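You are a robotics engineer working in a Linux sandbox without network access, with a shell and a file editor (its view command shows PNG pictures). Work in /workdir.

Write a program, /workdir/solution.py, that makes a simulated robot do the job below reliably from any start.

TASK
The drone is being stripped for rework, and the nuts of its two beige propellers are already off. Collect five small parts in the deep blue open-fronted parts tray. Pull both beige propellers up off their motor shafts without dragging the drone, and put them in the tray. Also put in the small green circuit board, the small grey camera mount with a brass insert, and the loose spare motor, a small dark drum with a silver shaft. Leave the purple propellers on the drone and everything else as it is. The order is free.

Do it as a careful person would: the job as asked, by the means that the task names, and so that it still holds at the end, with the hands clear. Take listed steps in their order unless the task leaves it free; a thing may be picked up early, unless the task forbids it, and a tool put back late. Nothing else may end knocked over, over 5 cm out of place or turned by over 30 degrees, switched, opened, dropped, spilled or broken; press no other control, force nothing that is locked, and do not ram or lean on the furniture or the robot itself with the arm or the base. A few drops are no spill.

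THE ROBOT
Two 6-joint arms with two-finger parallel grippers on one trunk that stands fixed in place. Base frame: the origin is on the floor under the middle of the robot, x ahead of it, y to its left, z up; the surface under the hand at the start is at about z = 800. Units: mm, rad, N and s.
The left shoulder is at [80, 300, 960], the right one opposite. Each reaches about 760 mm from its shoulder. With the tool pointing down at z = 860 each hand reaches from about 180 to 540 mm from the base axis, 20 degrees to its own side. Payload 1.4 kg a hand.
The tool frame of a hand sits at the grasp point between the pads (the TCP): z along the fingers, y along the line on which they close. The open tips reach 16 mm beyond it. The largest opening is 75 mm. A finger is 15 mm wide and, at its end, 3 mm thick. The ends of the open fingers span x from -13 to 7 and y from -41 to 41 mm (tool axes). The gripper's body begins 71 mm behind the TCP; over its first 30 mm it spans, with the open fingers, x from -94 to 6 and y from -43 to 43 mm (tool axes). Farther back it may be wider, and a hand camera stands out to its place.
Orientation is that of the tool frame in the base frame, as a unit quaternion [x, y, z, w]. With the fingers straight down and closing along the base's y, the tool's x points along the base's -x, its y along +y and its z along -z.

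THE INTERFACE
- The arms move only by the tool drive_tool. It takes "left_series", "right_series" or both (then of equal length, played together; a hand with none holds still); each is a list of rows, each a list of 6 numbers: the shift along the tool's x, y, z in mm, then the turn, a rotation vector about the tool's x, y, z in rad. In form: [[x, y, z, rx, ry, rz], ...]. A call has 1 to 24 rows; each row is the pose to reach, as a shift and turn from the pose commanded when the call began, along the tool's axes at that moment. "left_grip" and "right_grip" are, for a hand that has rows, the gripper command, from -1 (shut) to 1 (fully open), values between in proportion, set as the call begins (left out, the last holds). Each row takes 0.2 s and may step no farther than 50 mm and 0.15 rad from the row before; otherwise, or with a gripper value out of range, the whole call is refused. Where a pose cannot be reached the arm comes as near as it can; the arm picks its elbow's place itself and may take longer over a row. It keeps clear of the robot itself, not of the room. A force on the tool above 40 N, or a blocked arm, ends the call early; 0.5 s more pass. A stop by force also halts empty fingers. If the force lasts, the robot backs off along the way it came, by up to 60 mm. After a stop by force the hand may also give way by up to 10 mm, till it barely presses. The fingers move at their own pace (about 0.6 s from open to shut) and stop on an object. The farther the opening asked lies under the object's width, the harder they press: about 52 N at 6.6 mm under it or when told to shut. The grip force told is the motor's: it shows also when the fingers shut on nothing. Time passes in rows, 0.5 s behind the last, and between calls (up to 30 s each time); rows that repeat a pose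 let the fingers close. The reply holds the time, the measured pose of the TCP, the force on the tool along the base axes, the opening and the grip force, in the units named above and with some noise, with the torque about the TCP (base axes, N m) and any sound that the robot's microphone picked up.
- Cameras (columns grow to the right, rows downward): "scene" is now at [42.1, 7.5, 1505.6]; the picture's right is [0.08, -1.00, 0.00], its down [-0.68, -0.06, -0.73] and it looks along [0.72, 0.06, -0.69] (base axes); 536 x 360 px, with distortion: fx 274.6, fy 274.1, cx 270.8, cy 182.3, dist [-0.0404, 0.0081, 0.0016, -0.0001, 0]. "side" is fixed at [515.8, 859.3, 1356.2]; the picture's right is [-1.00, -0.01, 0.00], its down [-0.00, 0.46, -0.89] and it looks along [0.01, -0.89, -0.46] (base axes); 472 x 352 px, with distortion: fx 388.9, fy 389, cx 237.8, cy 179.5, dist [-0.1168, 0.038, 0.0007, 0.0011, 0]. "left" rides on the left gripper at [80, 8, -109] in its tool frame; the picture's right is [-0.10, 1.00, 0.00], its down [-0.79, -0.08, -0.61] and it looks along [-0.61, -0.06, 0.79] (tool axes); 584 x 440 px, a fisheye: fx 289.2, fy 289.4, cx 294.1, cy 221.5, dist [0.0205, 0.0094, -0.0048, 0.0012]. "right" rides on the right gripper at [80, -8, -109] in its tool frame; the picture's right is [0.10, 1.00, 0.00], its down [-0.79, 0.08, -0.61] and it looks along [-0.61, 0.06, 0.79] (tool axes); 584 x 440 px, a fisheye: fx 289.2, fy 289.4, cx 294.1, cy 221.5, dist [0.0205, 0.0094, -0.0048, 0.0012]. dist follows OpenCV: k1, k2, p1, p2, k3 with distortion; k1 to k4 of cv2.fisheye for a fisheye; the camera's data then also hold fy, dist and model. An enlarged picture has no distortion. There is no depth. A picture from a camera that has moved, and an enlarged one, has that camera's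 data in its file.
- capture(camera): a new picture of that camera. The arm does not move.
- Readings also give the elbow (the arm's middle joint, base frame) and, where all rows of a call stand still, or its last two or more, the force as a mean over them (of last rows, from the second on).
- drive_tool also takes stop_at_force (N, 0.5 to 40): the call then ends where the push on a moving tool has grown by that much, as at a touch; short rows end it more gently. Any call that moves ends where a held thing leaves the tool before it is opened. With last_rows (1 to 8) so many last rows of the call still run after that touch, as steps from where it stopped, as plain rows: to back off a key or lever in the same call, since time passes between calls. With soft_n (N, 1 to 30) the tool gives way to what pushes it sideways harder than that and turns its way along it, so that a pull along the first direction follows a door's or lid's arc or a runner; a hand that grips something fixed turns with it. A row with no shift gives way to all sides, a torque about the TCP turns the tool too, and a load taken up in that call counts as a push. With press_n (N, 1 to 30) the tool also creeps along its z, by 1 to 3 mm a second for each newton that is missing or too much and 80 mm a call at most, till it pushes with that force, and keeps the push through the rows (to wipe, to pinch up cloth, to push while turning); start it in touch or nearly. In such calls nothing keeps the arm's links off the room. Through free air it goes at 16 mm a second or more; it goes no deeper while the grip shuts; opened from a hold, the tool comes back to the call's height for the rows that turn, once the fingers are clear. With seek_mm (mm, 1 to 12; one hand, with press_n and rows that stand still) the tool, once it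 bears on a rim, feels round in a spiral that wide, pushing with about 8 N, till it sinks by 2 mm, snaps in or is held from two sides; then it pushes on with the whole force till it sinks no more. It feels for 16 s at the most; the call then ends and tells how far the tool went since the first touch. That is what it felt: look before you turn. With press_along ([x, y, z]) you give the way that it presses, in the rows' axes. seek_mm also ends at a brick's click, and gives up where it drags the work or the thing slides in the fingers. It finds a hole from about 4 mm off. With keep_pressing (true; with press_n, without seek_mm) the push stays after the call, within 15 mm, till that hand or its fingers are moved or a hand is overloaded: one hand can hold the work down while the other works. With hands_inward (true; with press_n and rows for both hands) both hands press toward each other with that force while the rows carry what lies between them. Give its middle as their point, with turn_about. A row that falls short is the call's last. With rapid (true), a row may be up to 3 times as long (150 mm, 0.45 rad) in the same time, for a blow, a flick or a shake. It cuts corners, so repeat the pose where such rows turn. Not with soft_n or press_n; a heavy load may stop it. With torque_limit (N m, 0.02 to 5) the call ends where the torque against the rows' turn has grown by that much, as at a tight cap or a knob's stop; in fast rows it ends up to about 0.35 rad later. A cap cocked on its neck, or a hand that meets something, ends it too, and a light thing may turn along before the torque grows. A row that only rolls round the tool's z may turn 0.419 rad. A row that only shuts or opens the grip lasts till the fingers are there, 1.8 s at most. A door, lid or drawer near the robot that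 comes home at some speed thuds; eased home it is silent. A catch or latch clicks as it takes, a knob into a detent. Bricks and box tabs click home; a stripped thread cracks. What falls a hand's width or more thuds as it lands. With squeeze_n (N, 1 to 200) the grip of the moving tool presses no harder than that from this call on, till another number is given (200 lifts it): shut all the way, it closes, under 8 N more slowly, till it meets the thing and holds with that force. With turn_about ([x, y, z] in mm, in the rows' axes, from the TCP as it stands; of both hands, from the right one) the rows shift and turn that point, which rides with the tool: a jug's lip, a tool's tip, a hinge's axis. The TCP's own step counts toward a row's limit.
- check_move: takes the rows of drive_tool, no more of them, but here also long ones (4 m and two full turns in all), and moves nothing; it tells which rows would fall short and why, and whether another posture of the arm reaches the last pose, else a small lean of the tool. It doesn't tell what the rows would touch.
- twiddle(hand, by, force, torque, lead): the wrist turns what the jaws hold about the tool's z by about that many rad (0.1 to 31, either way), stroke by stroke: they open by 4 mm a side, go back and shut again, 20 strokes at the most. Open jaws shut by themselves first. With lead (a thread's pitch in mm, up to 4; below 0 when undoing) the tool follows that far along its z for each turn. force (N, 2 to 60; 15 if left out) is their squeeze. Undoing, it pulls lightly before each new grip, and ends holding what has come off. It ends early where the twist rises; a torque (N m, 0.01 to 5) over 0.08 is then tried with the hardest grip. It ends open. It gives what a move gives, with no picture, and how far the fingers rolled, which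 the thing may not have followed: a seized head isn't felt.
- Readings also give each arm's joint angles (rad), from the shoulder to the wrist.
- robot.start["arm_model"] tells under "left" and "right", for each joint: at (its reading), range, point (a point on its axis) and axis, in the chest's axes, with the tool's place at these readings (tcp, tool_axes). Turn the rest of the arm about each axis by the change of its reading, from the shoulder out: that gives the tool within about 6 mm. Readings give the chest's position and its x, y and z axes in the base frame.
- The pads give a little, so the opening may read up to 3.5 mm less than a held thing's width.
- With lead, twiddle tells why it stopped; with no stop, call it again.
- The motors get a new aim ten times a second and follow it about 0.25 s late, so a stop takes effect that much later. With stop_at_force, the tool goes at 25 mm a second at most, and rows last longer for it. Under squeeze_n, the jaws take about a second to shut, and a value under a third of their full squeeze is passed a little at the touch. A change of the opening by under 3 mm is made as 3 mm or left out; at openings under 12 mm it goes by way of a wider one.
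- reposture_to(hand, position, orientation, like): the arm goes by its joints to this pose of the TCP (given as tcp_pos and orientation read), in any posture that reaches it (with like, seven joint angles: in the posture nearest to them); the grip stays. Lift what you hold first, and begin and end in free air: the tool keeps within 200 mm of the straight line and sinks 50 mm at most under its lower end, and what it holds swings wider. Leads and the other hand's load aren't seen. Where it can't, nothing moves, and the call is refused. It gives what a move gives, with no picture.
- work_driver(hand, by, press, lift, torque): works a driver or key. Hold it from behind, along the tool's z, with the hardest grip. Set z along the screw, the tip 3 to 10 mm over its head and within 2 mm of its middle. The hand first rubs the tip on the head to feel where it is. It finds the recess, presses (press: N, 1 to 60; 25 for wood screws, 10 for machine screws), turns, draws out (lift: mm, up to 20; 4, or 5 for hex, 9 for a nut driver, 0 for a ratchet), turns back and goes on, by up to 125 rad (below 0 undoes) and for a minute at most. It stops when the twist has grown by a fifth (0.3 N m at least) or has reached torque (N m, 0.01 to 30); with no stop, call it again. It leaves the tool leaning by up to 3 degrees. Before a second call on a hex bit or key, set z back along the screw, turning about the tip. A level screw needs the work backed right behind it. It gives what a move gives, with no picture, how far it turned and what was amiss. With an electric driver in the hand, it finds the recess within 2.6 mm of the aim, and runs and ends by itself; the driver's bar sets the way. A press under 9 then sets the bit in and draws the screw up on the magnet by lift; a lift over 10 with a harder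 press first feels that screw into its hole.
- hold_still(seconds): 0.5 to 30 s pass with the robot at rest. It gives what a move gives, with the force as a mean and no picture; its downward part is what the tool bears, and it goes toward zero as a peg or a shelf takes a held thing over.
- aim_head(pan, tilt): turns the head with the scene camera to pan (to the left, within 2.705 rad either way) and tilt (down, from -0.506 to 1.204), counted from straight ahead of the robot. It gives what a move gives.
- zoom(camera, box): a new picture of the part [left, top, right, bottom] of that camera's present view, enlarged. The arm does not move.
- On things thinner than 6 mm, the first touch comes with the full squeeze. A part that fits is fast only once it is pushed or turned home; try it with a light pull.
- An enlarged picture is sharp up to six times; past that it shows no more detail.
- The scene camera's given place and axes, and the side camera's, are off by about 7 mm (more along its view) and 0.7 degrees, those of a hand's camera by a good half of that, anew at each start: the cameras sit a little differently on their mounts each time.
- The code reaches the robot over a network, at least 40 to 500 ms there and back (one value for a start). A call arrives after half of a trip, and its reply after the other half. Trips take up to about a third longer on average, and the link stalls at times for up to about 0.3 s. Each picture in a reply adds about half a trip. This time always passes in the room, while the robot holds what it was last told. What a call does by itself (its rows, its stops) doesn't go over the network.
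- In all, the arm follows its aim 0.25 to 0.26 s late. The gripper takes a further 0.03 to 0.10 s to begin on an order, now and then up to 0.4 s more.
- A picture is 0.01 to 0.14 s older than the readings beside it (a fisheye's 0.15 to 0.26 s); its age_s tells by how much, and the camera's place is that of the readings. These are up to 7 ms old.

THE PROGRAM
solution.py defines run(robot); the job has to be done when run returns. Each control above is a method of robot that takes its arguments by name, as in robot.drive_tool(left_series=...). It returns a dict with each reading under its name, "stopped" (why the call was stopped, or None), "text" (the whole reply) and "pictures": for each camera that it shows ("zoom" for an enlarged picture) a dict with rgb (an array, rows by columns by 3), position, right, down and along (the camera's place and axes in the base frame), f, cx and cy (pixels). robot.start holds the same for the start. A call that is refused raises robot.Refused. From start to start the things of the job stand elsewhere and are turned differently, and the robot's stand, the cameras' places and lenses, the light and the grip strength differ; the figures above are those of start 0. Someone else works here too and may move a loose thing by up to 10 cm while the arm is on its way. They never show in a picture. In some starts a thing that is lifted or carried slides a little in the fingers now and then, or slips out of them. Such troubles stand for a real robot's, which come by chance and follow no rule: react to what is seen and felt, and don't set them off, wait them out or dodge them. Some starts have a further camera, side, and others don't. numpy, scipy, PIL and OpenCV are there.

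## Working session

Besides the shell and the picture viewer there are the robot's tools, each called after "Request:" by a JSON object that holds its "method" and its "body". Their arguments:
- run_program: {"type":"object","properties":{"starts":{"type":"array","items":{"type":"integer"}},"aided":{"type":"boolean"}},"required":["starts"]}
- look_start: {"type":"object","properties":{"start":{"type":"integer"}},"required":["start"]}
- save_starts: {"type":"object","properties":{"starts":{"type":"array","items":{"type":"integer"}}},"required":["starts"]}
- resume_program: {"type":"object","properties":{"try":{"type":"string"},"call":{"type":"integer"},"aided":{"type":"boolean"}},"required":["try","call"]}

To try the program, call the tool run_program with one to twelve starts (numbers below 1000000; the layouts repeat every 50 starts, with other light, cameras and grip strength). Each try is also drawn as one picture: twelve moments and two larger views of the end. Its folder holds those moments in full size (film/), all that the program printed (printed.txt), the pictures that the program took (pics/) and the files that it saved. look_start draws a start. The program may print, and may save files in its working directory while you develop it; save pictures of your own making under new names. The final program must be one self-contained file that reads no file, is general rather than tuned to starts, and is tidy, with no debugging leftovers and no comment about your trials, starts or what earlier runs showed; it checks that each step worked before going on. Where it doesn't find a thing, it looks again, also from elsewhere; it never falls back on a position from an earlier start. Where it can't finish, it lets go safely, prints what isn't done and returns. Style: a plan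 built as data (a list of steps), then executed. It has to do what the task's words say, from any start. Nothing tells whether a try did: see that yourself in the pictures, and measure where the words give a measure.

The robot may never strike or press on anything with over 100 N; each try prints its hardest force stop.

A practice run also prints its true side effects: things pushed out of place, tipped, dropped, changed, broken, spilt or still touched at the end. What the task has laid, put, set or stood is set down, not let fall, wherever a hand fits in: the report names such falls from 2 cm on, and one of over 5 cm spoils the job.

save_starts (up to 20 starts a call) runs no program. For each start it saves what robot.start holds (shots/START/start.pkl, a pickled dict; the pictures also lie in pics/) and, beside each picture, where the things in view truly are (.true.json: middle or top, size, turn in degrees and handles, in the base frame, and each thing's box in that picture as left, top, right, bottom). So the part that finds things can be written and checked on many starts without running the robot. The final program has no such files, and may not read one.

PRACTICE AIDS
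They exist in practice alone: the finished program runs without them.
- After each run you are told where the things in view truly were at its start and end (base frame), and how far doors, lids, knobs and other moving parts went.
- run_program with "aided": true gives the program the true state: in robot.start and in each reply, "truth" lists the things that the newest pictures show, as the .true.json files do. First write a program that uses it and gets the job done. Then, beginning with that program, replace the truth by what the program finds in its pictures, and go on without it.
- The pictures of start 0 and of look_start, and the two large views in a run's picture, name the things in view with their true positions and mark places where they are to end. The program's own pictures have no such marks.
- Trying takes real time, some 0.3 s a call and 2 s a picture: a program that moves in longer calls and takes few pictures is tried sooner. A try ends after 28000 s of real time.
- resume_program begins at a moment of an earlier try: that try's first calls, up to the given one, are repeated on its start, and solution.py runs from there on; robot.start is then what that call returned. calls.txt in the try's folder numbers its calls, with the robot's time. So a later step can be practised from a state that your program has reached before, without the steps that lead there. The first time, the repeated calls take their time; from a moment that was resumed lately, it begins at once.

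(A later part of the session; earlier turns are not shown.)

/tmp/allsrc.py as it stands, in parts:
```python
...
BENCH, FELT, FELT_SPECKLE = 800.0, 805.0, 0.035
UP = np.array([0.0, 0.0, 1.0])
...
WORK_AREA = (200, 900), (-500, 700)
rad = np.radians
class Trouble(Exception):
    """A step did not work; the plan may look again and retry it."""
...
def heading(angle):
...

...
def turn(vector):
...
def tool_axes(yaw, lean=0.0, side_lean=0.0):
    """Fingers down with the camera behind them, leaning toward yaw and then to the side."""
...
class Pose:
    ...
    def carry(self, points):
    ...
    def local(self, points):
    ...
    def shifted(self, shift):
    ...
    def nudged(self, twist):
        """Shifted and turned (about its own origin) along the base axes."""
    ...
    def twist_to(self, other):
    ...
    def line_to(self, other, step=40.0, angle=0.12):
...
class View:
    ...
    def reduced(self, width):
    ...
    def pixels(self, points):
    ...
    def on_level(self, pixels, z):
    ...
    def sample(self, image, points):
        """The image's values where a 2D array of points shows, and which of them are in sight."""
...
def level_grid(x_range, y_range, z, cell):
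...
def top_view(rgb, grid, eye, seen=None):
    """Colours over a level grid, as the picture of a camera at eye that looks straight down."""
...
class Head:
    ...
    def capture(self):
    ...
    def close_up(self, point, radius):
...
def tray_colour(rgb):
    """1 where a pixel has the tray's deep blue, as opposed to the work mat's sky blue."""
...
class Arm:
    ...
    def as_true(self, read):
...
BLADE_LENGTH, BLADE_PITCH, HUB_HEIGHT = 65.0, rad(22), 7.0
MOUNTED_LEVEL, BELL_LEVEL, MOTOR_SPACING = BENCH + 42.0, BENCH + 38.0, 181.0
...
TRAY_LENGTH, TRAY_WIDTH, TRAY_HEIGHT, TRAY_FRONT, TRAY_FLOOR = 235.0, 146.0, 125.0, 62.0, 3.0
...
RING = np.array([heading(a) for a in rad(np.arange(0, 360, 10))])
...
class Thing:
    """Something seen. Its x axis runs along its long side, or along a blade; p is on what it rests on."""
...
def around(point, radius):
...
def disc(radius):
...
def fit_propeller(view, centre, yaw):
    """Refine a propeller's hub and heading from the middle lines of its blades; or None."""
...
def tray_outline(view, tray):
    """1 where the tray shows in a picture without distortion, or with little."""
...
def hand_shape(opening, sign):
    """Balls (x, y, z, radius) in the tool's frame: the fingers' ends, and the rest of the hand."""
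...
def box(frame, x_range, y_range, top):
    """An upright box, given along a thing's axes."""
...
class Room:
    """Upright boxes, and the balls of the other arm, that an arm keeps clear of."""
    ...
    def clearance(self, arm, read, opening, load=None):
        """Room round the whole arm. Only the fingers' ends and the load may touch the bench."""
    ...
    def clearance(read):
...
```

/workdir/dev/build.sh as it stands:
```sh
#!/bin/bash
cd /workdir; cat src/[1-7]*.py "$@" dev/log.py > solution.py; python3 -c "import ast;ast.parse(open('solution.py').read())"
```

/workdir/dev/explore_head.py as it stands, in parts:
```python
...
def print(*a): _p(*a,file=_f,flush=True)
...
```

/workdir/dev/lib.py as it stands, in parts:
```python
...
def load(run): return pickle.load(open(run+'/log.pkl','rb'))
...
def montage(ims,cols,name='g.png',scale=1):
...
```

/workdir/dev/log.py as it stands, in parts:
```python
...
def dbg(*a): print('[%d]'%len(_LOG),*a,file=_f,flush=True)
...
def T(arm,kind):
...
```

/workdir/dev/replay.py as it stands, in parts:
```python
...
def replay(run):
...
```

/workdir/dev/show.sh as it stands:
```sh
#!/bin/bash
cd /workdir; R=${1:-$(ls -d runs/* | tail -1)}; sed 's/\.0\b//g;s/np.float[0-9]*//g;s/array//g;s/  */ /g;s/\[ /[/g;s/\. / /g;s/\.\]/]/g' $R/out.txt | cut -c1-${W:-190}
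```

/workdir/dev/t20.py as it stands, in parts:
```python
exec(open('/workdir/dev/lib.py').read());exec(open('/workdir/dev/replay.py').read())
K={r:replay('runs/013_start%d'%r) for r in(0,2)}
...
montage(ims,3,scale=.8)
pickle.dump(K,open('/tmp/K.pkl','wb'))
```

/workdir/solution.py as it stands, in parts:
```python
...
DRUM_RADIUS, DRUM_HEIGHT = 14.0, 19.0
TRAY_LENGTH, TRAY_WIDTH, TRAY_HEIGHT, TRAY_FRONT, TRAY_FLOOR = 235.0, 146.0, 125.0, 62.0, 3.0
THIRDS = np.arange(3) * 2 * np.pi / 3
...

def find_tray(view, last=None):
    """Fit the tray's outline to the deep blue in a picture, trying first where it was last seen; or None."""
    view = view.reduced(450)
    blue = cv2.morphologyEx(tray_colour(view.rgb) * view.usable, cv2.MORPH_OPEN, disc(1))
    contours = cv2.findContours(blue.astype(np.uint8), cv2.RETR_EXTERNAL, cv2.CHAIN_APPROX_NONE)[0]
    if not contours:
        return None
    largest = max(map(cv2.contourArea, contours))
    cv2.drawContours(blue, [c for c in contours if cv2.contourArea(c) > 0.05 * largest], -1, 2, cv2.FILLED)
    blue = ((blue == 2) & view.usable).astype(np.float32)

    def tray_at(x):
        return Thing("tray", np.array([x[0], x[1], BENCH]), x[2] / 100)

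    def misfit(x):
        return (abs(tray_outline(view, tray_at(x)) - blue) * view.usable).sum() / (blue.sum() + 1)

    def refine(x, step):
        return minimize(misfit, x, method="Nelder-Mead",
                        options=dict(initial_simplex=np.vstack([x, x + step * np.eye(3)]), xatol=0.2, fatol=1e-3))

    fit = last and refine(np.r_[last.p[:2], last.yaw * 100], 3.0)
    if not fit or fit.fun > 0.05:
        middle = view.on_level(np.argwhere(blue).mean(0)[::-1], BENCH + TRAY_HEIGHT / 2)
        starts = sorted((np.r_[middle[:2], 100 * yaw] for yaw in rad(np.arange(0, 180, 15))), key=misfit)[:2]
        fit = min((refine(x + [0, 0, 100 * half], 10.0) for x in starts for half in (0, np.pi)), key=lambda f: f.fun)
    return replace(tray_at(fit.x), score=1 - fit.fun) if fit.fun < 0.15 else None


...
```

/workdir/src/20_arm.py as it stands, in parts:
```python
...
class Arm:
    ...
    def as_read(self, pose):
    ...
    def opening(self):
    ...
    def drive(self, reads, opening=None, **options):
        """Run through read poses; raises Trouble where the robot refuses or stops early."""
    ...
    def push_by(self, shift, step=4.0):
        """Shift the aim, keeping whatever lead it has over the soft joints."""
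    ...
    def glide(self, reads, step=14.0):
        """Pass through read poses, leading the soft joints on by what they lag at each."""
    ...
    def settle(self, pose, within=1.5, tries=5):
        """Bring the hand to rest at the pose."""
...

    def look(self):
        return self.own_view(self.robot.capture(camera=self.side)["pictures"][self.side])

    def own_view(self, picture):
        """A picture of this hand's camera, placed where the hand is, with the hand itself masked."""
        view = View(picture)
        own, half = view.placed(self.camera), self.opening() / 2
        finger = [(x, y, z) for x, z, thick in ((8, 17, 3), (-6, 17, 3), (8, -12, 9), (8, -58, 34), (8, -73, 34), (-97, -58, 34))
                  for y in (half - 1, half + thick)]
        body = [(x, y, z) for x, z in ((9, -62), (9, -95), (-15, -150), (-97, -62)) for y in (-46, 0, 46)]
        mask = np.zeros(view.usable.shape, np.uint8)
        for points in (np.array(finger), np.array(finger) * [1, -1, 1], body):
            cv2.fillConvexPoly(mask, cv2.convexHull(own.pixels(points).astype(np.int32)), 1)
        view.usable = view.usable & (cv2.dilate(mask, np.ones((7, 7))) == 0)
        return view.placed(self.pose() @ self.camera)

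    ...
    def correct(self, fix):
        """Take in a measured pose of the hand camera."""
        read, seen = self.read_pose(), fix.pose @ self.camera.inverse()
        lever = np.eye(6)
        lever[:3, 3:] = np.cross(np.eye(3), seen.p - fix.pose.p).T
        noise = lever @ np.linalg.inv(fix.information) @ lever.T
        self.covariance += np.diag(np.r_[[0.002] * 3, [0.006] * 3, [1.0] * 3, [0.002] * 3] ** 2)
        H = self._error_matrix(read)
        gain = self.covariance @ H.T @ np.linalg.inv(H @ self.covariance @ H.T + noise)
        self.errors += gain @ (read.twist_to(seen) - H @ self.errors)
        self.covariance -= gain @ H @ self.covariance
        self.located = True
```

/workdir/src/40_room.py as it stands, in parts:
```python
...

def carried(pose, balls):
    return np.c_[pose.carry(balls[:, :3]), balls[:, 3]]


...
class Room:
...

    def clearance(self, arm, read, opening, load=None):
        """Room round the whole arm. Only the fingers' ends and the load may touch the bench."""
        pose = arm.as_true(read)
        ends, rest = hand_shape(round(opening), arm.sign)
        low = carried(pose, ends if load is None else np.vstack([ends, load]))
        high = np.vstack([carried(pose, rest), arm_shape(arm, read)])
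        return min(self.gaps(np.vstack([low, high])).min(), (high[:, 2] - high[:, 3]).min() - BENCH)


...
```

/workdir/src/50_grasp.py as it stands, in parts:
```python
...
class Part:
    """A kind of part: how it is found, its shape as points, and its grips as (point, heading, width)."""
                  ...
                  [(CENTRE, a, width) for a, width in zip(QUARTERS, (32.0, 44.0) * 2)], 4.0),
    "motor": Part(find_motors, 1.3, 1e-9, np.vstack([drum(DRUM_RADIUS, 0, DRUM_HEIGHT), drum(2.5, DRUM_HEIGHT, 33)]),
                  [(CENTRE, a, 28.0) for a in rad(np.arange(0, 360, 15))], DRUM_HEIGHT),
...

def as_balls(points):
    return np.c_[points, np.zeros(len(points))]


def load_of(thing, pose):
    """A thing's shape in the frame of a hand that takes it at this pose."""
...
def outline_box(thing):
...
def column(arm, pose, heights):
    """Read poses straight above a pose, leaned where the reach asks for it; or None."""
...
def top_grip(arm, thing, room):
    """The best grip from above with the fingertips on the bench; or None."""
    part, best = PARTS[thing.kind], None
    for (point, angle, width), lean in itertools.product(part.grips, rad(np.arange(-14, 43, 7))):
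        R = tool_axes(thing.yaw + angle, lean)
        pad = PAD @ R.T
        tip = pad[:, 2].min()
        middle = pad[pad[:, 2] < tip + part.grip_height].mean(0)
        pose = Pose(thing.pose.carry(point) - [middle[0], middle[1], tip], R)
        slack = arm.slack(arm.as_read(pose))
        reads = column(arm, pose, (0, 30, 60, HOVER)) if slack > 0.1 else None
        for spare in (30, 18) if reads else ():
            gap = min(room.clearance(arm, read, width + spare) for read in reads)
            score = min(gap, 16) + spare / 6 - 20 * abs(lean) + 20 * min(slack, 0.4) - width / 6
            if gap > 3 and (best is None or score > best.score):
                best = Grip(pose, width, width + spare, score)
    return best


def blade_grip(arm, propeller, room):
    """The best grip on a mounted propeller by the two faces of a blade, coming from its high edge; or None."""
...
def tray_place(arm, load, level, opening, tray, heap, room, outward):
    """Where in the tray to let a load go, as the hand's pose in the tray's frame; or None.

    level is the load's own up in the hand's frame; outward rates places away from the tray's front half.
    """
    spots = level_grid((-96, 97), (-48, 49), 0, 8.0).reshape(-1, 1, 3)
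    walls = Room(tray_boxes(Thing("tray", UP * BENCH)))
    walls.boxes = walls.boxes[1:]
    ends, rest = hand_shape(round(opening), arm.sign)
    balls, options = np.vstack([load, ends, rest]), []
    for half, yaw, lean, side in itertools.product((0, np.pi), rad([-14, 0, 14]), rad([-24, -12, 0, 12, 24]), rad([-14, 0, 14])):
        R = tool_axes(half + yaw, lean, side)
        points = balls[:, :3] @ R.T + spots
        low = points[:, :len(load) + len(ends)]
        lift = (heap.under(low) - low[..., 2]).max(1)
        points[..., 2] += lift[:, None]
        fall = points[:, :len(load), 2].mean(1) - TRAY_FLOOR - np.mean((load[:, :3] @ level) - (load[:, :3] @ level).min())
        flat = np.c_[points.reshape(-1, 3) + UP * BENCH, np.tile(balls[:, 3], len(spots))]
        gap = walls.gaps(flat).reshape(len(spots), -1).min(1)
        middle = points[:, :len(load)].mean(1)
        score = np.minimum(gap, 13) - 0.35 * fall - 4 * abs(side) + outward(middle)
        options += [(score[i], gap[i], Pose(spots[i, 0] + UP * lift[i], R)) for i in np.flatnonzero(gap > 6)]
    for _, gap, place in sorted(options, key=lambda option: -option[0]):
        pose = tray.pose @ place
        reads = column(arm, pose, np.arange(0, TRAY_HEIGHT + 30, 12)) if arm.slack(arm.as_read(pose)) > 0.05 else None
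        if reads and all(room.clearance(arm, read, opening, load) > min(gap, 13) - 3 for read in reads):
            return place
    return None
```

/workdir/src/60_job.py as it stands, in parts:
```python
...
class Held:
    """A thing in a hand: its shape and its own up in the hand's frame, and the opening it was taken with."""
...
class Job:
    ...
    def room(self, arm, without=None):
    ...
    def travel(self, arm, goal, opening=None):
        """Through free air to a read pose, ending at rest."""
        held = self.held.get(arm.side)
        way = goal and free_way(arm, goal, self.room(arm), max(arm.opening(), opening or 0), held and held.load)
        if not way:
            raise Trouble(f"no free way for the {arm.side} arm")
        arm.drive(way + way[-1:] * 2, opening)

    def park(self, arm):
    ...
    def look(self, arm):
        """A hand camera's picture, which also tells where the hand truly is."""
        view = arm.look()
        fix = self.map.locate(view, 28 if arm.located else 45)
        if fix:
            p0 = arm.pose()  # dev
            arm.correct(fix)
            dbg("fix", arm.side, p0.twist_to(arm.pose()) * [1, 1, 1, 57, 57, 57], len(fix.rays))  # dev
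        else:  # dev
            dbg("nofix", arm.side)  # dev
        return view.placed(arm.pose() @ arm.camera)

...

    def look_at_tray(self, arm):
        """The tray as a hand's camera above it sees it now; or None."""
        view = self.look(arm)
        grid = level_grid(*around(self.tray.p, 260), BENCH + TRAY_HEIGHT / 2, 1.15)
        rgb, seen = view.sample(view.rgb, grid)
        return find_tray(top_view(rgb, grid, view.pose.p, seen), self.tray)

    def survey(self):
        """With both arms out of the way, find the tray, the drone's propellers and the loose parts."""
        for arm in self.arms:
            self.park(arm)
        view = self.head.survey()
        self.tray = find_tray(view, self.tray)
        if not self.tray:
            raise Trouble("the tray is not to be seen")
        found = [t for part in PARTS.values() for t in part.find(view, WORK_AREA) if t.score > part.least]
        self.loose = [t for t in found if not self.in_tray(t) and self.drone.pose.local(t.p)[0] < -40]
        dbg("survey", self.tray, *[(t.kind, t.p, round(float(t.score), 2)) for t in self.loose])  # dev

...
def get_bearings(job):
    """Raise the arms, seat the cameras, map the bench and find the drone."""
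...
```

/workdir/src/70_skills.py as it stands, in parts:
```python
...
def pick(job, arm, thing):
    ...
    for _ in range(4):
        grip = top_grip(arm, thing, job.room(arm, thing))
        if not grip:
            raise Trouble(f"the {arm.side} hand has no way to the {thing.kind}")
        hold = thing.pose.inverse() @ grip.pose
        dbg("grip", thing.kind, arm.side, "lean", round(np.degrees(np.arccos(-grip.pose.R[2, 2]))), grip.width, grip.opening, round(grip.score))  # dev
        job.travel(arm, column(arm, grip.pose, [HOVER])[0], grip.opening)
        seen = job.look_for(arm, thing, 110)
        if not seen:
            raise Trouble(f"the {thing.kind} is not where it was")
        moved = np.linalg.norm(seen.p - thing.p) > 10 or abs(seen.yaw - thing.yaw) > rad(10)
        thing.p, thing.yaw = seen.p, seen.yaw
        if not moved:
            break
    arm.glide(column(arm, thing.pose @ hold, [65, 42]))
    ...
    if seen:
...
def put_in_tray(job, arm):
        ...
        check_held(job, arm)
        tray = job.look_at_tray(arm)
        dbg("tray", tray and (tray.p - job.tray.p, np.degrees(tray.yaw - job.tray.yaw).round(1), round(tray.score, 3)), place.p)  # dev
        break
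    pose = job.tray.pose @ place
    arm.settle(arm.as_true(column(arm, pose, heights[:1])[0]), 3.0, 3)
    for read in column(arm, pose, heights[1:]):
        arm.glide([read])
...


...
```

View /workdir/view/g.png

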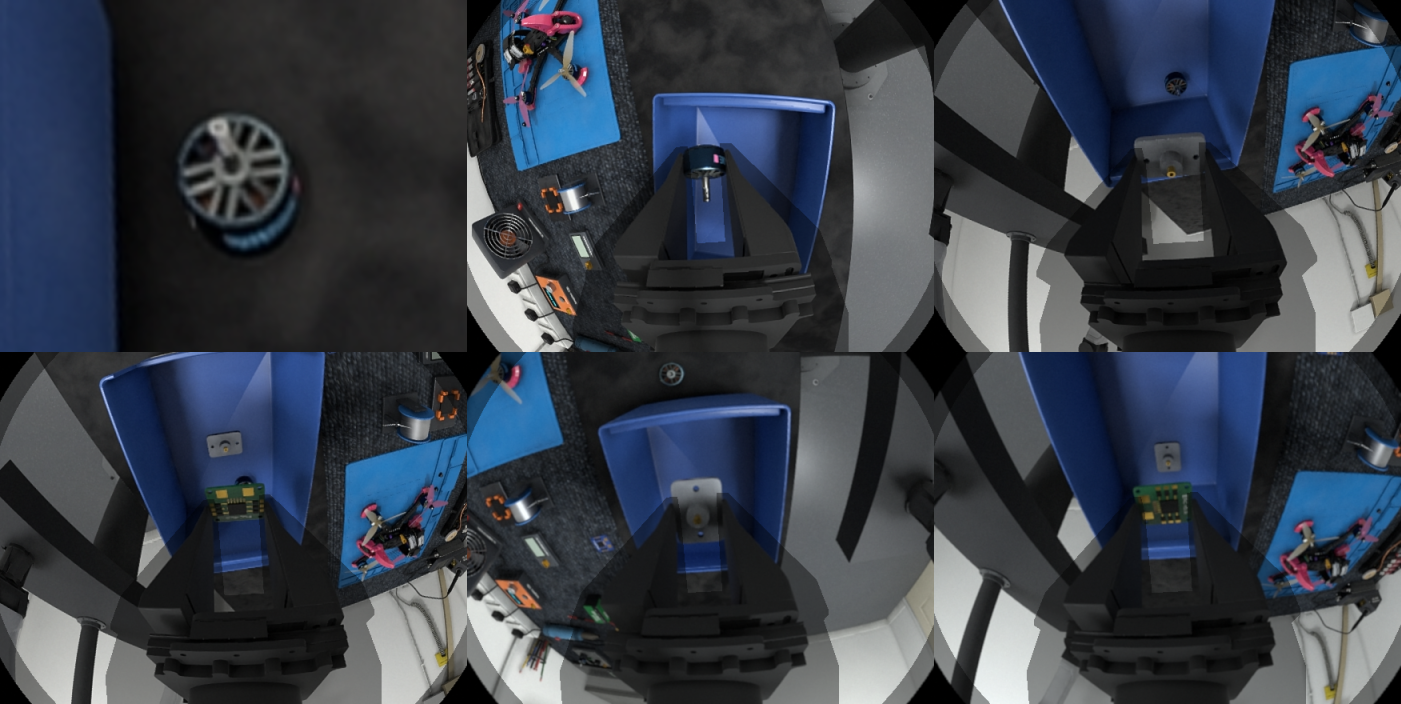

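```bash
cd /workdir && python3 - <<'E'
p='/workdir/src/30_see.py';s=open(p).read()
a=s.index("def find_tray(")
s=s[:a]+'''def fit_tray(view, blue, counted, start, step):
    """Move a tray about till its outline best covers the blue; the score is the share of counted pixels that agree."""
    def tray_at(x):
        return Thing("tray", np.array([x[0], x[1], BENCH]), x[2] / 100)

    def misfit(x):
        return (abs(tray_outline(view, tray_at(x)) - blue) * counted).sum() / ((blue * counted).sum() + 1)

    x = np.r_[start.p[:2], start.yaw * 100]
    fit = minimize(misfit, x, method="Nelder-Mead",
                   options=dict(initial_simplex=np.vstack([x, x + step * np.eye(3)]), xatol=0.2, fatol=1e-3))
    return replace(tray_at(fit.x), score=1 - fit.fun)


def find_tray(view):
    """The tray, from its deep blue in a picture that shows all of it; or None."""
    view = view.reduced(450)
    blue = cv2.morphologyEx(tray_colour(view.rgb), cv2.MORPH_OPEN, disc(1))
    contours = cv2.findContours(blue.astype(np.uint8), cv2.RETR_EXTERNAL, cv2.CHAIN_APPROX_NONE)[0]
    if not contours:
        return None
    blue = cv2.drawContours(np.zeros_like(blue), [max(contours, key=cv2.contourArea)], -1, 1, cv2.FILLED)
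    middle = view.on_level(np.argwhere(blue).mean(0)[::-1], BENCH + TRAY_HEIGHT / 2) - UP * TRAY_HEIGHT / 2
    starts = sorted((Thing("tray", middle, yaw) for yaw in rad(np.arange(0, 180, 15))),
                    key=lambda tray: abs(tray_outline(view, tray) - blue).sum())[:2]
    tray = max((fit_tray(view, blue, 1, replace(start, yaw=start.yaw + half), 10.0) for start in starts for half in (0, np.pi)),
               key=lambda tray: tray.score)
    return tray if tray.score > 0.85 else None


def follow_tray(view, tray):
    """The tray, from the parts of its outline that a hand's camera above it sees; None if it is not about there."""
    grid = level_grid(*around(tray.p, 300), BENCH + TRAY_HEIGHT / 2, 1.5)
    rgb, seen = view.sample(view.rgb, grid)
    view = top_view(rgb, grid, view.pose.p, seen)
    outline = (tray_outline(view, tray) > 0.5).astype(np.uint8)
    band = (cv2.morphologyEx(outline, cv2.MORPH_GRADIENT, disc(14)) > 0) & view.usable
    tray = fit_tray(view, tray_colour(view.rgb), band, tray, 4.0)
    return tray if tray.score > 0.8 else None
'''
s=s.replace("= 235.0, 146.0, 125.0, 62.0, 3.0","= 235.0, 146.0, 125.0, 64.0, 4.0")
open(p,'w').write(s)

p='/workdir/src/60_job.py';s=open(p).read()
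a=s.index("    def look_at_tray");b=s.index("    def survey")
s=s[:a]+s[b:]
s=s.replace("find_tray(view, self.tray)","find_tray(view)")
s=s.replace('''        view = arm.look()
''','''        held = self.held.get(arm.side)
        view = arm.look(held and held.load)
''')
open(p,'w').write(s)

p='/workdir/src/20_arm.py';s=open(p).read()
s=s.replace('''    def look(self):
        return self.own_view(self.robot.capture(camera=self.side)["pictures"][self.side])

    def own_view(self, picture):
        """A picture of this hand's camera, placed where the hand is, with the hand itself masked."""''','''    def look(self, load=None):
        return self.own_view(self.robot.capture(camera=self.side)["pictures"][self.side], load)

    def own_view(self, picture, load=None):
        """A picture of this hand's camera, placed where the hand is, with the hand and its load masked."""''')
s=s.replace('''        view.usable = view.usable & (cv2.dilate''','''        for pixel in () if load is None else own.pixels(load[:, :3]).astype(int):
            cv2.circle(mask, pixel.tolist(), 14, 1, -1)
        view.usable = view.usable & (cv2.dilate''')
s=s.replace('''        noise = lever @ np.linalg.inv(fix.information) @ lever.T
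''','''        noise = lever @ np.linalg.inv(fix.information) @ lever.T
        noise += np.diag(np.r_[[0.01 * max(seen.p[2] - BENCH, 30)] * 3, [0.003] * 3] ** 2)
''')
open(p,'w').write(s)

p='/workdir/src/50_grasp.py';s=open(p).read()
s=s.replace("Part(find_motors, 1.3, ","Part(find_motors, 0.9, ")
s=s.replace("- 0.35 * fall - 4 * abs(side) + outward(middle)","- 0.35 * fall - 4 * abs(side) - 25 * (1 - (R @ level)[2]) + outward(middle)")
s+='''

def press_pose(arm, seat, room):
    """Shut fingertips on a bare motor's top, just before its shaft, coming as steeply as the reach allows; or None."""
    toward = np.arctan2(*(seat - arm.root)[1::-1])
    for pitch, roll in itertools.product(rad(np.arange(45, 19, -5)), (np.pi / 2, -np.pi / 2)):
        R = tool_axes(toward, np.pi / 2 - pitch) @ turn(roll * UP)
        pose = Pose(seat - 8 * heading(toward) + 1.5 * UP - R @ [1, 0, 16], R)
        reads = [arm.as_read(pose.shifted(UP * height)) for height in (-15, 30)]
        if min(map(arm.slack, reads)) > 0.03 and room.clearance(arm, reads[1], 0) > 8:
            return pose
    return None


def bench_place(arm, held, spots, room):
    """The hand's pose to set a load down on one of the spots, the best first, about as level as it was; or None."""
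    middle, ends = held.load[:, :3].mean(0), hand_shape(round(held.width), arm.sign)[0]
    level = Rotation.align_vectors([UP], [held.level])[0].as_matrix()
    steeper = np.cross(level[:, 2], -UP)
    steeper = steeper / max(np.linalg.norm(steeper), 0.1)
    for spot in spots:
        best = None
        for yaw, tilt in itertools.product(rad(np.arange(0, 360, 15)), rad([0, 8, 13, 18])):
            R = turn(yaw * UP) @ turn(steeper * tilt) @ level
            lowest = (np.vstack([held.load, ends])[:, :3] @ R[2]).min()
            pose = Pose(np.r_[(spot - R @ middle)[:2], BENCH - lowest], R)
            reads = [arm.as_read(pose.shifted(shift)) for shift in (0, 60 * UP, -30 * R[:, 2])]
            slack = min(map(arm.slack, reads))
            if slack > 0.05:
                gap = min(room.clearance(arm, read, held.width + 14, held.load) for read in reads)
                score = min(gap, 16) - 30 * tilt + 10 * min(slack, 0.4)
                if gap > 9 and (best is None or score > best[0]):
                    best = score, pose
        if best:
            return best[1]
    return None
'''
open(p,'w').write(s)

p='/workdir/src/70_skills.py';s=open(p).read()
s=s.replace("        tray = job.look_at_tray(arm)\n","        tray = follow_tray(job.look(arm), job.tray)\n")
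s=s.replace('''        break
    pose = job.tray.pose @ place
''','''        break
    pose = (tray or job.tray).pose @ place
''')
s+='''

def clear_spots(job, arm):
    """Bare places on the bench where the left hand can take a part from above, the best first."""
    spots = level_grid(*WORK_AREA, BENCH, 20.0).reshape(-1, 3)
    reach = np.linalg.norm((spots - job.left.root)[:, :2], axis=1)
    ahead = job.drone.pose.local(spots)[:, 0]
    fit = (ahead > -300) & (ahead < -165) & (reach > 280) & (reach < 600) & (np.linalg.norm((spots - arm.root)[:, :2], axis=1) < 680)
    spots, reach = spots[fit], reach[fit]
    things = Room([outline_box(thing) for thing in job.loose] + [box(job.tray, (-118, 118), (-75, 75), BENCH + TRAY_HEIGHT)])
    gaps = things.gaps(as_balls(spots))
    score = np.minimum(gaps, 140) - np.maximum(reach - 480, 0) - 0.2 * abs(ahead[fit] + 230)
    return [spots[i] for i in np.argsort(-score) if gaps[i] > 80][:40]


def set_down(job, arm):
    """Lay what a hand holds on a clear part of the bench."""
    held = job.held[arm.side]
    pose = bench_place(arm, held, clear_spots(job, arm), job.room(arm))
    if not pose:
        raise Trouble(f"no room on the bench for the {held.kind}")
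    dbg("set down at", pose.p, "pitch", np.degrees(np.arcsin(-pose.R[2, 2])).round(), "tilt", np.degrees(np.arccos(min(1, (pose.R @ held.level)[2]))).round())  # dev
    job.travel(arm, arm.as_read(pose.shifted(60 * UP)))
    job.look(arm)
    arm.glide(column(arm, pose, [35, 18, 8]))
    arm.glide(column(arm, pose, [0]), 4.0)
    dbg("laid", pose.twist_to(arm.pose()) * [1, 1, 1, 57, 57, 57], arm.opening(), T(arm, held.kind))  # dev
    arm.grip(held.width + 12)
    dbg("open", T(arm, held.kind))  # dev
    del job.held[arm.side]
    back = pose.shifted(-32 * pose.R[:, 2])
    arm.glide([arm.as_read(back)], 6.0)
    dbg("back", T(arm, held.kind))  # dev
    arm.glide(column(arm, back, [50]))


# ---------------------------------------------------------------- pulling a propeller

def take_blade(job, arm):
    """Grip the mounted propeller on this arm's side by a blade."""
    propeller = job.mounted[arm.side]
    grip = blade_grip(arm, propeller, job.room(arm, propeller))
    if not grip:
        raise Trouble(f"the {arm.side} hand has no way to its propeller")
    dbg("blade", arm.side, grip.pose.p - propeller.p, "pitch", np.degrees(np.arcsin(-grip.pose.R[2, 2])).round(), round(grip.score))  # dev
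    back = grip.pose.shifted(-25 * grip.pose.R[:, 2])
    job.travel(arm, column(arm, back, [80])[0], grip.opening)
    job.look(arm)
    arm.glide(column(arm, back, [45, 20]))
    job.look(arm)
    arm.settle(back)
    arm.glide([arm.as_read(pose) for pose in back.line_to(grip.pose, 13, 1)], 5.0)
    dbg("at", grip.pose.twist_to(arm.pose()) * [1, 1, 1, 57, 57, 57], T(arm, "propeller"), T(arm, "drone"))  # dev
    width = arm.grip(0, 60, 7)
    dbg("shut", width, grip.pose.twist_to(arm.pose()) * [1, 1, 1, 57, 57, 57], T(arm, "propeller"), T(arm, "drone"))  # dev
    return grip


def hold_drone(job, arm):
    """Hold the drone down by the propeller on this arm's side, or by its bare motor; gives the way back."""
    if arm.side in job.mounted:
        pose = take_blade(job, arm).pose
        arm.push_by(-16 * UP)
    else:
        seat = job.drone.pose.carry([0, arm.sign * MOTOR_SPACING / 2, 0])
        pose = press_pose(arm, np.r_[seat[:2], BELL_LEVEL], job.room(arm))
        if not pose:
            raise Trouble(f"the {arm.side} hand cannot reach the drone")
        job.travel(arm, column(arm, pose, [80])[0], 0)
        job.look(arm)
        arm.glide(column(arm, pose, [55, 35]))
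        job.look(arm)
        arm.glide(column(arm, pose, [20]))
        arm.settle(pose.shifted(8 * UP))
        arm.push_by(-26 * UP)
    dbg("holding", pose.twist_to(arm.pose()) * [1, 1, 1, 57, 57, 57], T(arm, "drone"))  # dev
    return pose


def release_drone(job, arm, pose):
    arm.push_by(16 * UP)
    if arm.side in job.mounted:
        arm.grip(20)
        pose = pose.shifted(-25 * pose.R[:, 2])
        arm.glide([arm.as_read(pose)], 6.0)
    arm.glide(column(arm, pose, [35, 80]))
    dbg("released", T(arm, "drone"))  # dev


def pull(job, side):
    arm = getattr(job, side)
    for s, propeller in job.mounted.items():
        fit = fit_propeller(job.head.close_up(propeller.p, 90), propeller.p + UP * HUB_HEIGHT / 2, propeller.yaw)
        dbg("refit", s, fit and (fit[0] - propeller.p, np.degrees(fit[1] - propeller.yaw).round()))  # dev
        propeller.p, propeller.yaw = fit[0] - UP * HUB_HEIGHT / 2, fit[1]
    holding = hold_drone(job, arm.partner)
    grip = take_blade(job, arm)
    start, other = arm.pose(), arm.partner.pose()
    for _ in range(18):
        step = 0.3 * arm.pose().twist_to(start)
        step[2] = 4.0
        arm.drive([arm.commanded.nudged(step / 2), arm.commanded.nudged(step)])
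        dbg("lift", start.twist_to(arm.pose()) * [1, 1, 1, 57, 57, 57], arm.partner.pose().p - other.p, arm.opening(), T(arm, "propeller"), T(arm, "drone"))  # dev
        if arm.pose().p[2] - start.p[2] > 28:
            break
    propeller = job.mounted.pop(side)
    job.held[side] = Held("propeller", load_of(propeller, grip.pose), grip.pose.R.T @ UP, arm.opening())
    arm.glide(column(arm, grip.pose, [60]))
    release_drone(job, arm.partner, holding)
    job.park(arm.partner)
    set_down(job, arm)
    job.survey()
'''
open(p,'w').write(s)
E
cat > dev/r1.py <<'E'


def run(robot):
    job = Job(robot)
    get_bearings(job)
    for f, kind in ((collect, "motor"), (collect, "mount"), (collect, "board"), (pull, "right"), (collect, "propeller"), (pull, "left"), (collect, "propeller")):
        try:
            if f is pull: job.survey()
            f(job, kind)
        except Trouble as trouble:
            dbg("TROUBLE", trouble)
            return
    job.park(job.left)
E
cat > dev/t21.py <<'E'
exec(open('/workdir/dev/lib.py').read())
K=pickle.load(open('/tmp/K.pkl','rb'))
for r,ns in((0,(41,68,97)),(2,(51,80))):
    t=find_tray([k[2] for k in K[r] if k[0]=='survey'][1]);print(t)
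    for k in K[r]:
        if k[1] in ns:
            for d in ([0,0,0],[8,-6,0],[0,40,0],[40,0,0]):
                f=follow_tray(k[2],replace(t,p=t.p+d));print('  ',f and (f.p-t.p,round(np.degrees(f.yaw-t.yaw),1),round(f.score,2)),end='')
            print()
E
python3 dev/t21.py | sed 's/np.float64//g;s/array//g'; dev/build.sh dev/r1.py
```

```text
Thing(kind='tray', p=([476.7, 296.8, 800. ]), yaw=(1.340123154765947), score=(0.9793345630168915))
   (([-4.2, -1.2,  0. ]), (-0.1), (0.92))   (([-4.2, -1.3,  0. ]), (-0.1), (0.92))   (([-3.8,  2.6,  0. ]), (0.4), (0.95))   (([-0.5, -2.2,  0. ]), (-0.1), (0.99))
   (([-1.6,  3. ,  0. ]), (0.4), (0.84))   (([-1.4,  3.8,  0. ]), (0.4), (0.88))   None   (([-82.6,  74.3,   0. ]), (50.2), (0.87))
   None   (([-10.7,  -9. ,   0. ]), (-3.0), (0.84))   None   (([-14.7,  -5.4,   0. ]), (-0.0), (0.98))
Thing(kind='tray', p=([404.7, 295.6, 800. ]), yaw=(1.587231309982443), score=(0.9831551350653172))
   (([-4.3, -0.6,  0. ]), (0.1), (0.89))   (([-4.6, -0.6,  0. ]), (0.2), (0.88))   (([-5.1,  2.6,  0. ]), (2.9), (0.94))   (([ 0.7, -0.4,  0. ]), (-0.0), (0.87))
   (([-1.6, -4.3,  0. ]), (1.0), (0.93))   (([-1.7, -4.4,  0. ]), (1.0), (0.92))   (([-2.7, 20.3,  0. ]), (1.0), (0.94))   (([14.8, -4.3,  0. ]), (-1.5), (0.97))
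```

Request:
{"method": "run_program", "body": {"starts": [2], "aided": true}}

```text
start 2: the program ran to its end; ended at 50 s after 30 calls; force stops 0; side effects: none; picture: runs/014_start2/film.png
truly, at the start (base frame, mm): propeller middle [666.0, 68.0, 842.0], turned -90.0 degrees; parts bin middle [402.0, 288.0, 862.0], turned -180.0 degrees; propeller middle [646.0, -124.0, 842.0], turned -90.0 degrees; spare motor middle [427.0, 141.0, 802.0], turned -48.0 degrees; circuit board middle [497.0, 70.0, 801.0], turned 24.0 degrees; printed camera mount middle [367.0, 83.0, 807.0], turned 110.0 degrees; spare motor's bell middle [427.0, 141.0, 811.0], turned to -0.0 degrees (shut 0.0, open 360.0); brass insert middle [367.0, 83.0, 817.0], slid to 0.0 (shut 0.0, open 5.0); circuit board middle [600.0, 390.0, 806.0], turned -82.0 degrees; solder reel middle [695.0, 270.0, 843.0], turned to -0.0 degrees (shut 0.0, open 360.0); solder dispenser middle [686.0, 270.0, 829.0], turned -90.0 degrees; front left motor middle [648.0, -111.0, 831.0], turned to 0.0 degrees (shut 0.0, open 360.0); battery pack middle [610.0, 550.0, 824.0], turned -90.0 degrees; front right motor middle [653.0, 70.0, 831.0], turned to 0.0 degrees (shut 0.0, open 360.0); battery checker middle [750.0, 390.0, 817.0], turned -86.0 degrees; black wire of the red pack middle [613.0, 625.0, 817.0]
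truly, at the end (base frame, mm): propeller middle [666.0, 68.0, 842.0], turned -90.0 degrees; parts bin middle [402.0, 288.0, 862.0], turned -180.0 degrees; propeller middle [646.0, -124.0, 842.0], turned -90.0 degrees; circuit board middle [497.0, 70.0, 801.0], turned 24.0 degrees; printed camera mount middle [367.0, 83.0, 807.0], turned 110.0 degrees; spare motor's bell middle [427.0, 141.0, 811.0], turned to -0.0 degrees (shut 0.0, open 360.0); front right motor middle [653.0, 70.0, 831.0], turned to 0.0 degrees (shut 0.0, open 360.0); solder reel middle [695.0, 270.0, 843.0], turned to -0.0 degrees (shut 0.0, open 360.0); solder dispenser middle [686.0, 270.0, 829.0], turned -90.0 degrees; circuit board middle [600.0, 390.0, 806.0], turned -82.0 degrees; racing drone middle [718.0, -22.0, 853.0], turned 117.0 degrees; front left motor middle [648.0, -111.0, 831.0], turned to 0.0 degrees (shut 0.0, open 360.0); front battery strap middle [741.0, -23.0, 865.0], turned to -0.0 degrees (shut -12.0, open 35.0); propeller nut middle [789.0, 67.0, 849.0], turned -90.0 degrees; propeller middle [797.0, 74.0, 842.0], turned -90.0 degrees; rear right motor middle [789.0, 67.0, 831.0], turned to 0.0 degrees (shut 0.0, open 360.0)
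truly, parts that move: spare motor's bell turns from 0 (shut) to 360 (open) degrees: -0 at the start, -0 to -0 on the way, -0 at the end; brass insert slides from 0 (shut) to 5 (open) mm: 0 at the start, 0 to 0 on the way, 0 at the end; solder reel turns from 0 (shut) to 360 (open) degrees: -0 at the start, -0 to -0 on the way, -0 at the end; front left motor turns from 0 (shut) to 360 (open) degrees: 0 at the start, 0 to 0 on the way, 0 at the end; front right motor turns from 0 (shut) to 360 (open) degrees: 0 at the start, 0 to 0 on the way, 0 at the end; rear left motor turns from 0 (shut) to 360 (open) degrees: 0 at the start, 0 to 0 on the way, 0 at the end; front battery strap turns from -12 (shut) to 35 (open) degrees: -0 at the start, -0 to -0 on the way, -0 at the end; rear battery strap turns from -12 (shut) to 35 (open) degrees: 0 at the start, 0 to 0 on the way, 0 at the end
```

```bash
cd /workdir && dev/show.sh | tail -4; cat > dev/t21.py <<'E'
exec(open('/workdir/dev/lib.py').read())
K=pickle.load(open('/tmp/K.pkl','rb'));ims=[]
for r,ns in((0,(41,68,97)),(2,(51,80))):
    t=find_tray([k[2] for k in K[r] if k[0]=='survey'][1])
    for k in K[r]:
        if k[1] in ns:
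            view=k[2];grid = level_grid(*around(t.p, 300), BENCH + TRAY_HEIGHT / 2, 1.5)
            rgb, seen = view.sample(view.rgb, grid);v = top_view(rgb, grid, view.pose.p, seen)
            im=(v.rgb*(0.5+0.5*v.usable[...,None])*1.5).clip(0,255).astype(np.uint8)
            for m,c in((tray_outline(v,t)>.5,(255,0,0)),(tray_colour(v.rgb)>.5,(0,255,0))):
                cv2.drawContours(im,cv2.findContours(m.astype(np.uint8),cv2.RETR_LIST,cv2.CHAIN_APPROX_NONE)[0],-1,c,1)
            ims.append(im)
montage(ims,3,scale=1.1)
E
python3 dev/t21.py
```

```text
[27] grip motor left lean 7 28 58 15
[30] fix left [1 -0.2 -1.3 -2 -2.7 2.3] 131
[30] seen motor None
[30] TROUBLE the motor is not where it was
```

View /workdir/view/g.png

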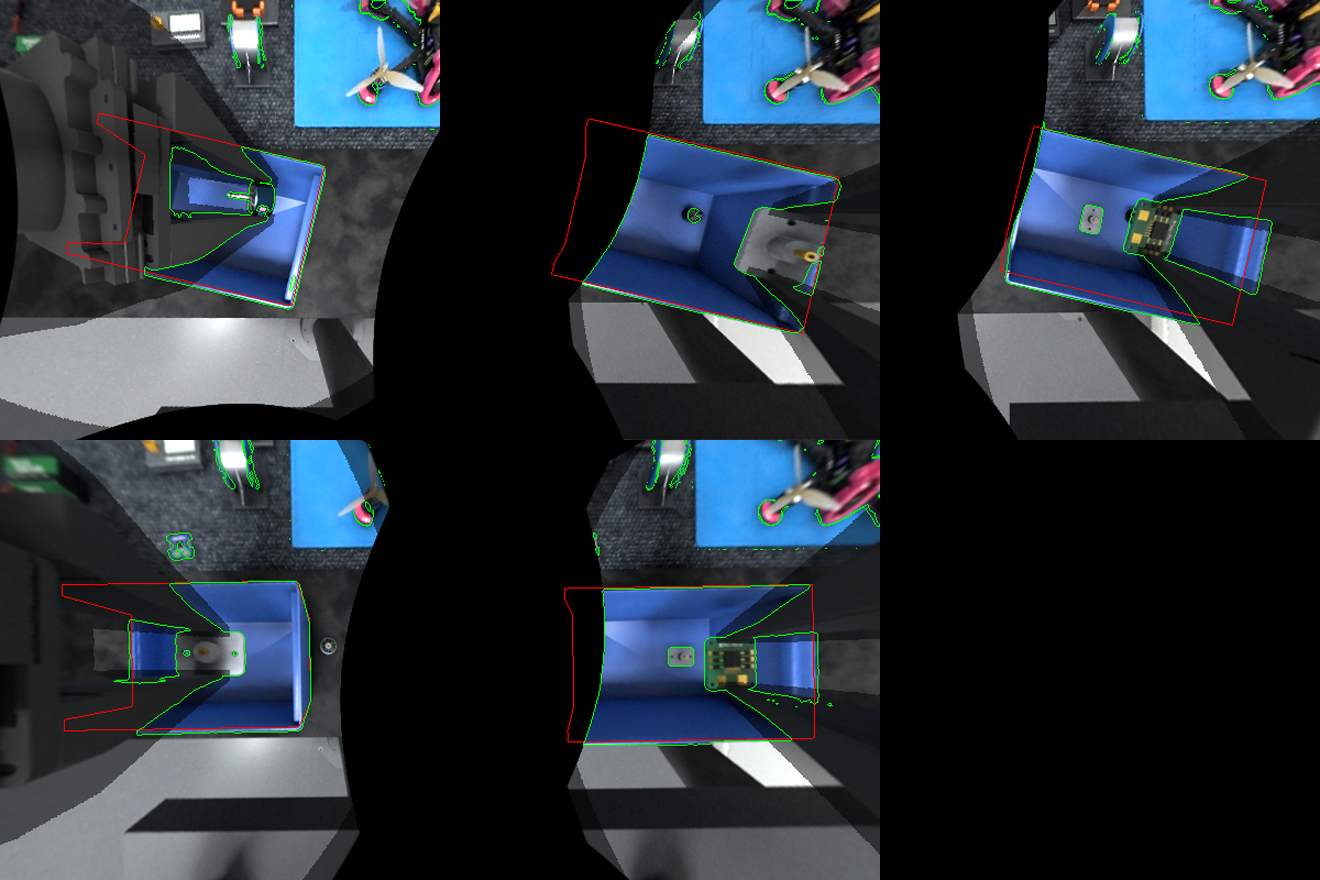

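```bash
cd /workdir && cat > dev/t22.py <<'E'
exec(open('/workdir/dev/lib.py').read());exec(open('/workdir/dev/replay.py').read())
K=replay('runs/014_start2');v=K[-1][2]
g=level_grid(*around([428,146],70),819,.32);rgb,seen=v.sample(v.rgb,g)
montage([v.rgb*(0.6+0.4*v.usable[...,None]),rgb[::-1,::-1]*2],2)
E
python3 dev/t22.py
```

```text
(no output)
```

View /workdir/view/g.png

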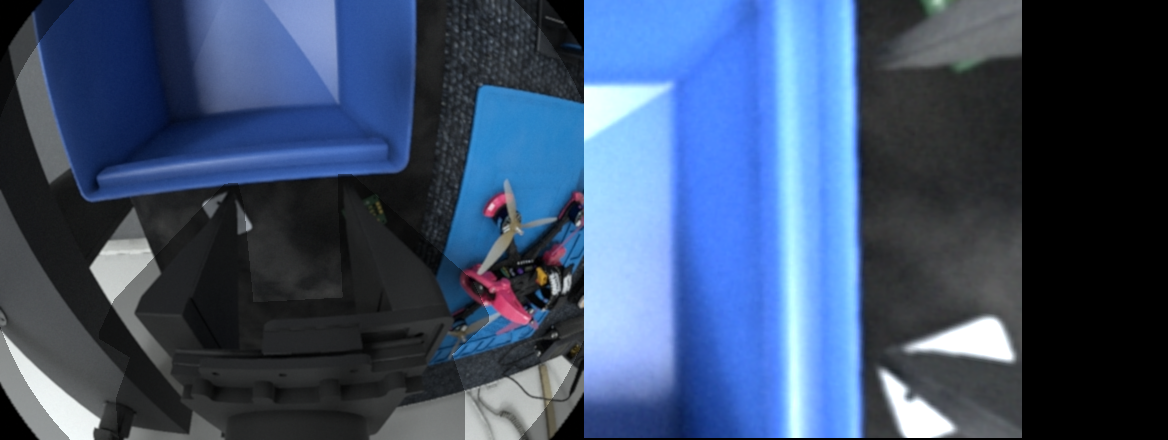

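```bash
cd /workdir && python3 - <<'E'
p='/workdir/src/40_room.py';s=open(p).read()
s=s.replace('''    def clearance(self, arm''','''    def in_sight(self, eye, points):
        lines = points + (eye - points) * np.linspace(0.1, 1, 50)[:, None, None]
        return self.gaps(as_balls(lines.reshape(-1, 3))).min() > 2

    def clearance(self, arm''').replace('''def carried(pose''','''def as_balls(points):
    return np.c_[points, np.zeros(len(points))]


def carried(pose''')
open(p,'w').write(s)
p='/workdir/src/50_grasp.py';s=open(p).read()
s=s.replace('''def as_balls(points):
    return np.c_[points, np.zeros(len(points))]


''','')
s=s.replace('''        for spare in (30, 18) if reads else ():
''','''        if not reads:
            continue
        seen = room.in_sight((arm.as_true(reads[-1]) @ arm.camera).p, thing.p + 20 * RING[::6])
        for spare in (30, 18):
''').replace("20 * min(slack, 0.4) - width / 6","20 * min(slack, 0.4) - width / 6 + 8 * seen")
open(p,'w').write(s)
p='/workdir/src/70_skills.py';s=open(p).read()
s=s.replace('''        if not seen:
            raise Trouble(f"the {thing.kind} is not where it was")
''','''        if not seen and job.room(arm, thing).in_sight((arm.pose() @ arm.camera).p, thing.p + 20 * RING[::6]):
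            raise Trouble(f"the {thing.kind} is not where it was")
        seen = seen or thing
''')
open(p,'w').write(s)
p='/workdir/src/30_see.py';s=open(p).read()
s=s.replace('''def fit_tray(view, blue, counted, start, step):''','''def fit_tray(view, blue, counted, start, step, stiffness=0.0):''')
s=s.replace('''        return (abs(tray_outline(view, tray_at(x)) - blue) * counted).sum() / ((blue * counted).sum() + 1)

    x = np.r_[start.p[:2], start.yaw * 100]
    fit = minimize(misfit, x, method="Nelder-Mead",
                   options=dict(initial_simplex=np.vstack([x, x + step * np.eye(3)]), xatol=0.2, fatol=1e-3))''','''        wrong = (abs(tray_outline(view, tray_at(x)) - blue) * counted).sum() / ((blue * counted).sum() + 1)
        return wrong + stiffness * ((x - first) ** 2).sum()

    first = np.r_[start.p[:2], start.yaw * 100]
    fit = minimize(misfit, first, method="Nelder-Mead",
                   options=dict(initial_simplex=np.vstack([first, first + step * np.eye(3)]), xatol=0.2, fatol=1e-3))''')
s=s.replace("band, tray, 4.0)","band, tray, 4.0, 3e-4)")
open(p,'w').write(s)
E
dev/build.sh dev/r1.py
```

```text
(no output)
```

Request:
{"method": "run_program", "body": {"starts": [2], "aided": true}}

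```text
start 2: the program ran to its end; ended at 314 s after 181 calls; force stops 0; side effects: none; picture: runs/015_start2/film.png
truly, at the start (base frame, mm): propeller middle [666.0, 68.0, 842.0], turned -90.0 degrees; parts bin middle [402.0, 288.0, 862.0], turned -180.0 degrees; propeller middle [646.0, -124.0, 842.0], turned -90.0 degrees; spare motor middle [427.0, 141.0, 802.0], turned -48.0 degrees; circuit board middle [497.0, 70.0, 801.0], turned 24.0 degrees; printed camera mount middle [367.0, 83.0, 807.0], turned 110.0 degrees; spare motor's bell middle [427.0, 141.0, 811.0], turned to -0.0 degrees (shut 0.0, open 360.0); brass insert middle [367.0, 83.0, 817.0], slid to 0.0 (shut 0.0, open 5.0); circuit board middle [600.0, 390.0, 806.0], turned -82.0 degrees; solder reel middle [695.0, 270.0, 843.0], turned to -0.0 degrees (shut 0.0, open 360.0); solder dispenser middle [686.0, 270.0, 829.0], turned -90.0 degrees; front left motor middle [648.0, -111.0, 831.0], turned to 0.0 degrees (shut 0.0, open 360.0); battery pack middle [610.0, 550.0, 824.0], turned -90.0 degrees; front right motor middle [653.0, 70.0, 831.0], turned to 0.0 degrees (shut 0.0, open 360.0); battery checker middle [750.0, 390.0, 817.0], turned -86.0 degrees; black wire of the red pack middle [613.0, 625.0, 817.0]
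truly, at the end (base frame, mm): propeller middle [667.0, 68.0, 842.0], turned -89.0 degrees; parts bin middle [402.0, 288.0, 862.0], turned -180.0 degrees; propeller middle [402.0, -14.0, 804.0], turned -128.0 degrees; circuit board middle [403.0, 313.0, 805.0], turned -89.0 degrees; printed camera mount middle [400.0, 271.0, 811.0], turned 2.0 degrees; spare motor's bell middle [400.0, 226.0, 815.0], turned to -0.0 degrees (shut 0.0, open 360.0); front left motor middle [648.0, -110.0, 831.0], turned to 0.9 degrees (shut 0.0, open 360.0); front right motor middle [653.0, 70.0, 831.0], turned to 1.6 degrees (shut 0.0, open 360.0); racing drone middle [718.0, -22.0, 853.0], turned 116.0 degrees; front battery strap middle [741.0, -23.0, 865.0], turned to -0.1 degrees (shut -12.0, open 35.0); rear battery strap middle [767.0, -17.0, 865.0], turned to -0.0 degrees (shut -12.0, open 35.0); silicone work mat middle [748.0, -25.0, 808.0], turned -90.0 degrees; propeller nut middle [784.0, -115.0, 849.0], turned -90.0 degrees; propeller middle [776.0, -106.0, 842.0], turned -90.0 degrees; propeller nut middle [789.0, 66.0, 849.0], turned -90.0 degrees; propeller middle [798.0, 73.0, 842.0], turned -90.0 degrees
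truly, parts that move: spare motor's bell turns from 0 (shut) to 360 (open) degrees: -0 at the start, -0 to -0 on the way, -0 at the end; brass insert slides from 0 (shut) to 5 (open) mm: 0 at the start, 0 to 0 on the way, 0 at the end; solder reel turns from 0 (shut) to 360 (open) degrees: -0 at the start, -0 to -0 on the way, -0 at the end; front left motor turns from 0 (shut) to 360 (open) degrees: 0 at the start, 0 to 1.1 on the way, 0.9 at the end; front right motor turns from 0 (shut) to 360 (open) degrees: 0 at the start, -1.2 to 1.6 on the way, 1.6 at the end; rear left motor turns from 0 (shut) to 360 (open) degrees: 0 at the start, 0 to 0 on the way, -0 at the end; front battery strap turns from -12 (shut) to 35 (open) degrees: -0 at the start, -0.1 to -0 on the way, -0.1 at the end; rear battery strap turns from -12 (shut) to 35 (open) degrees: 0 at the start, 0 to 0 on the way, -0 at the end
```

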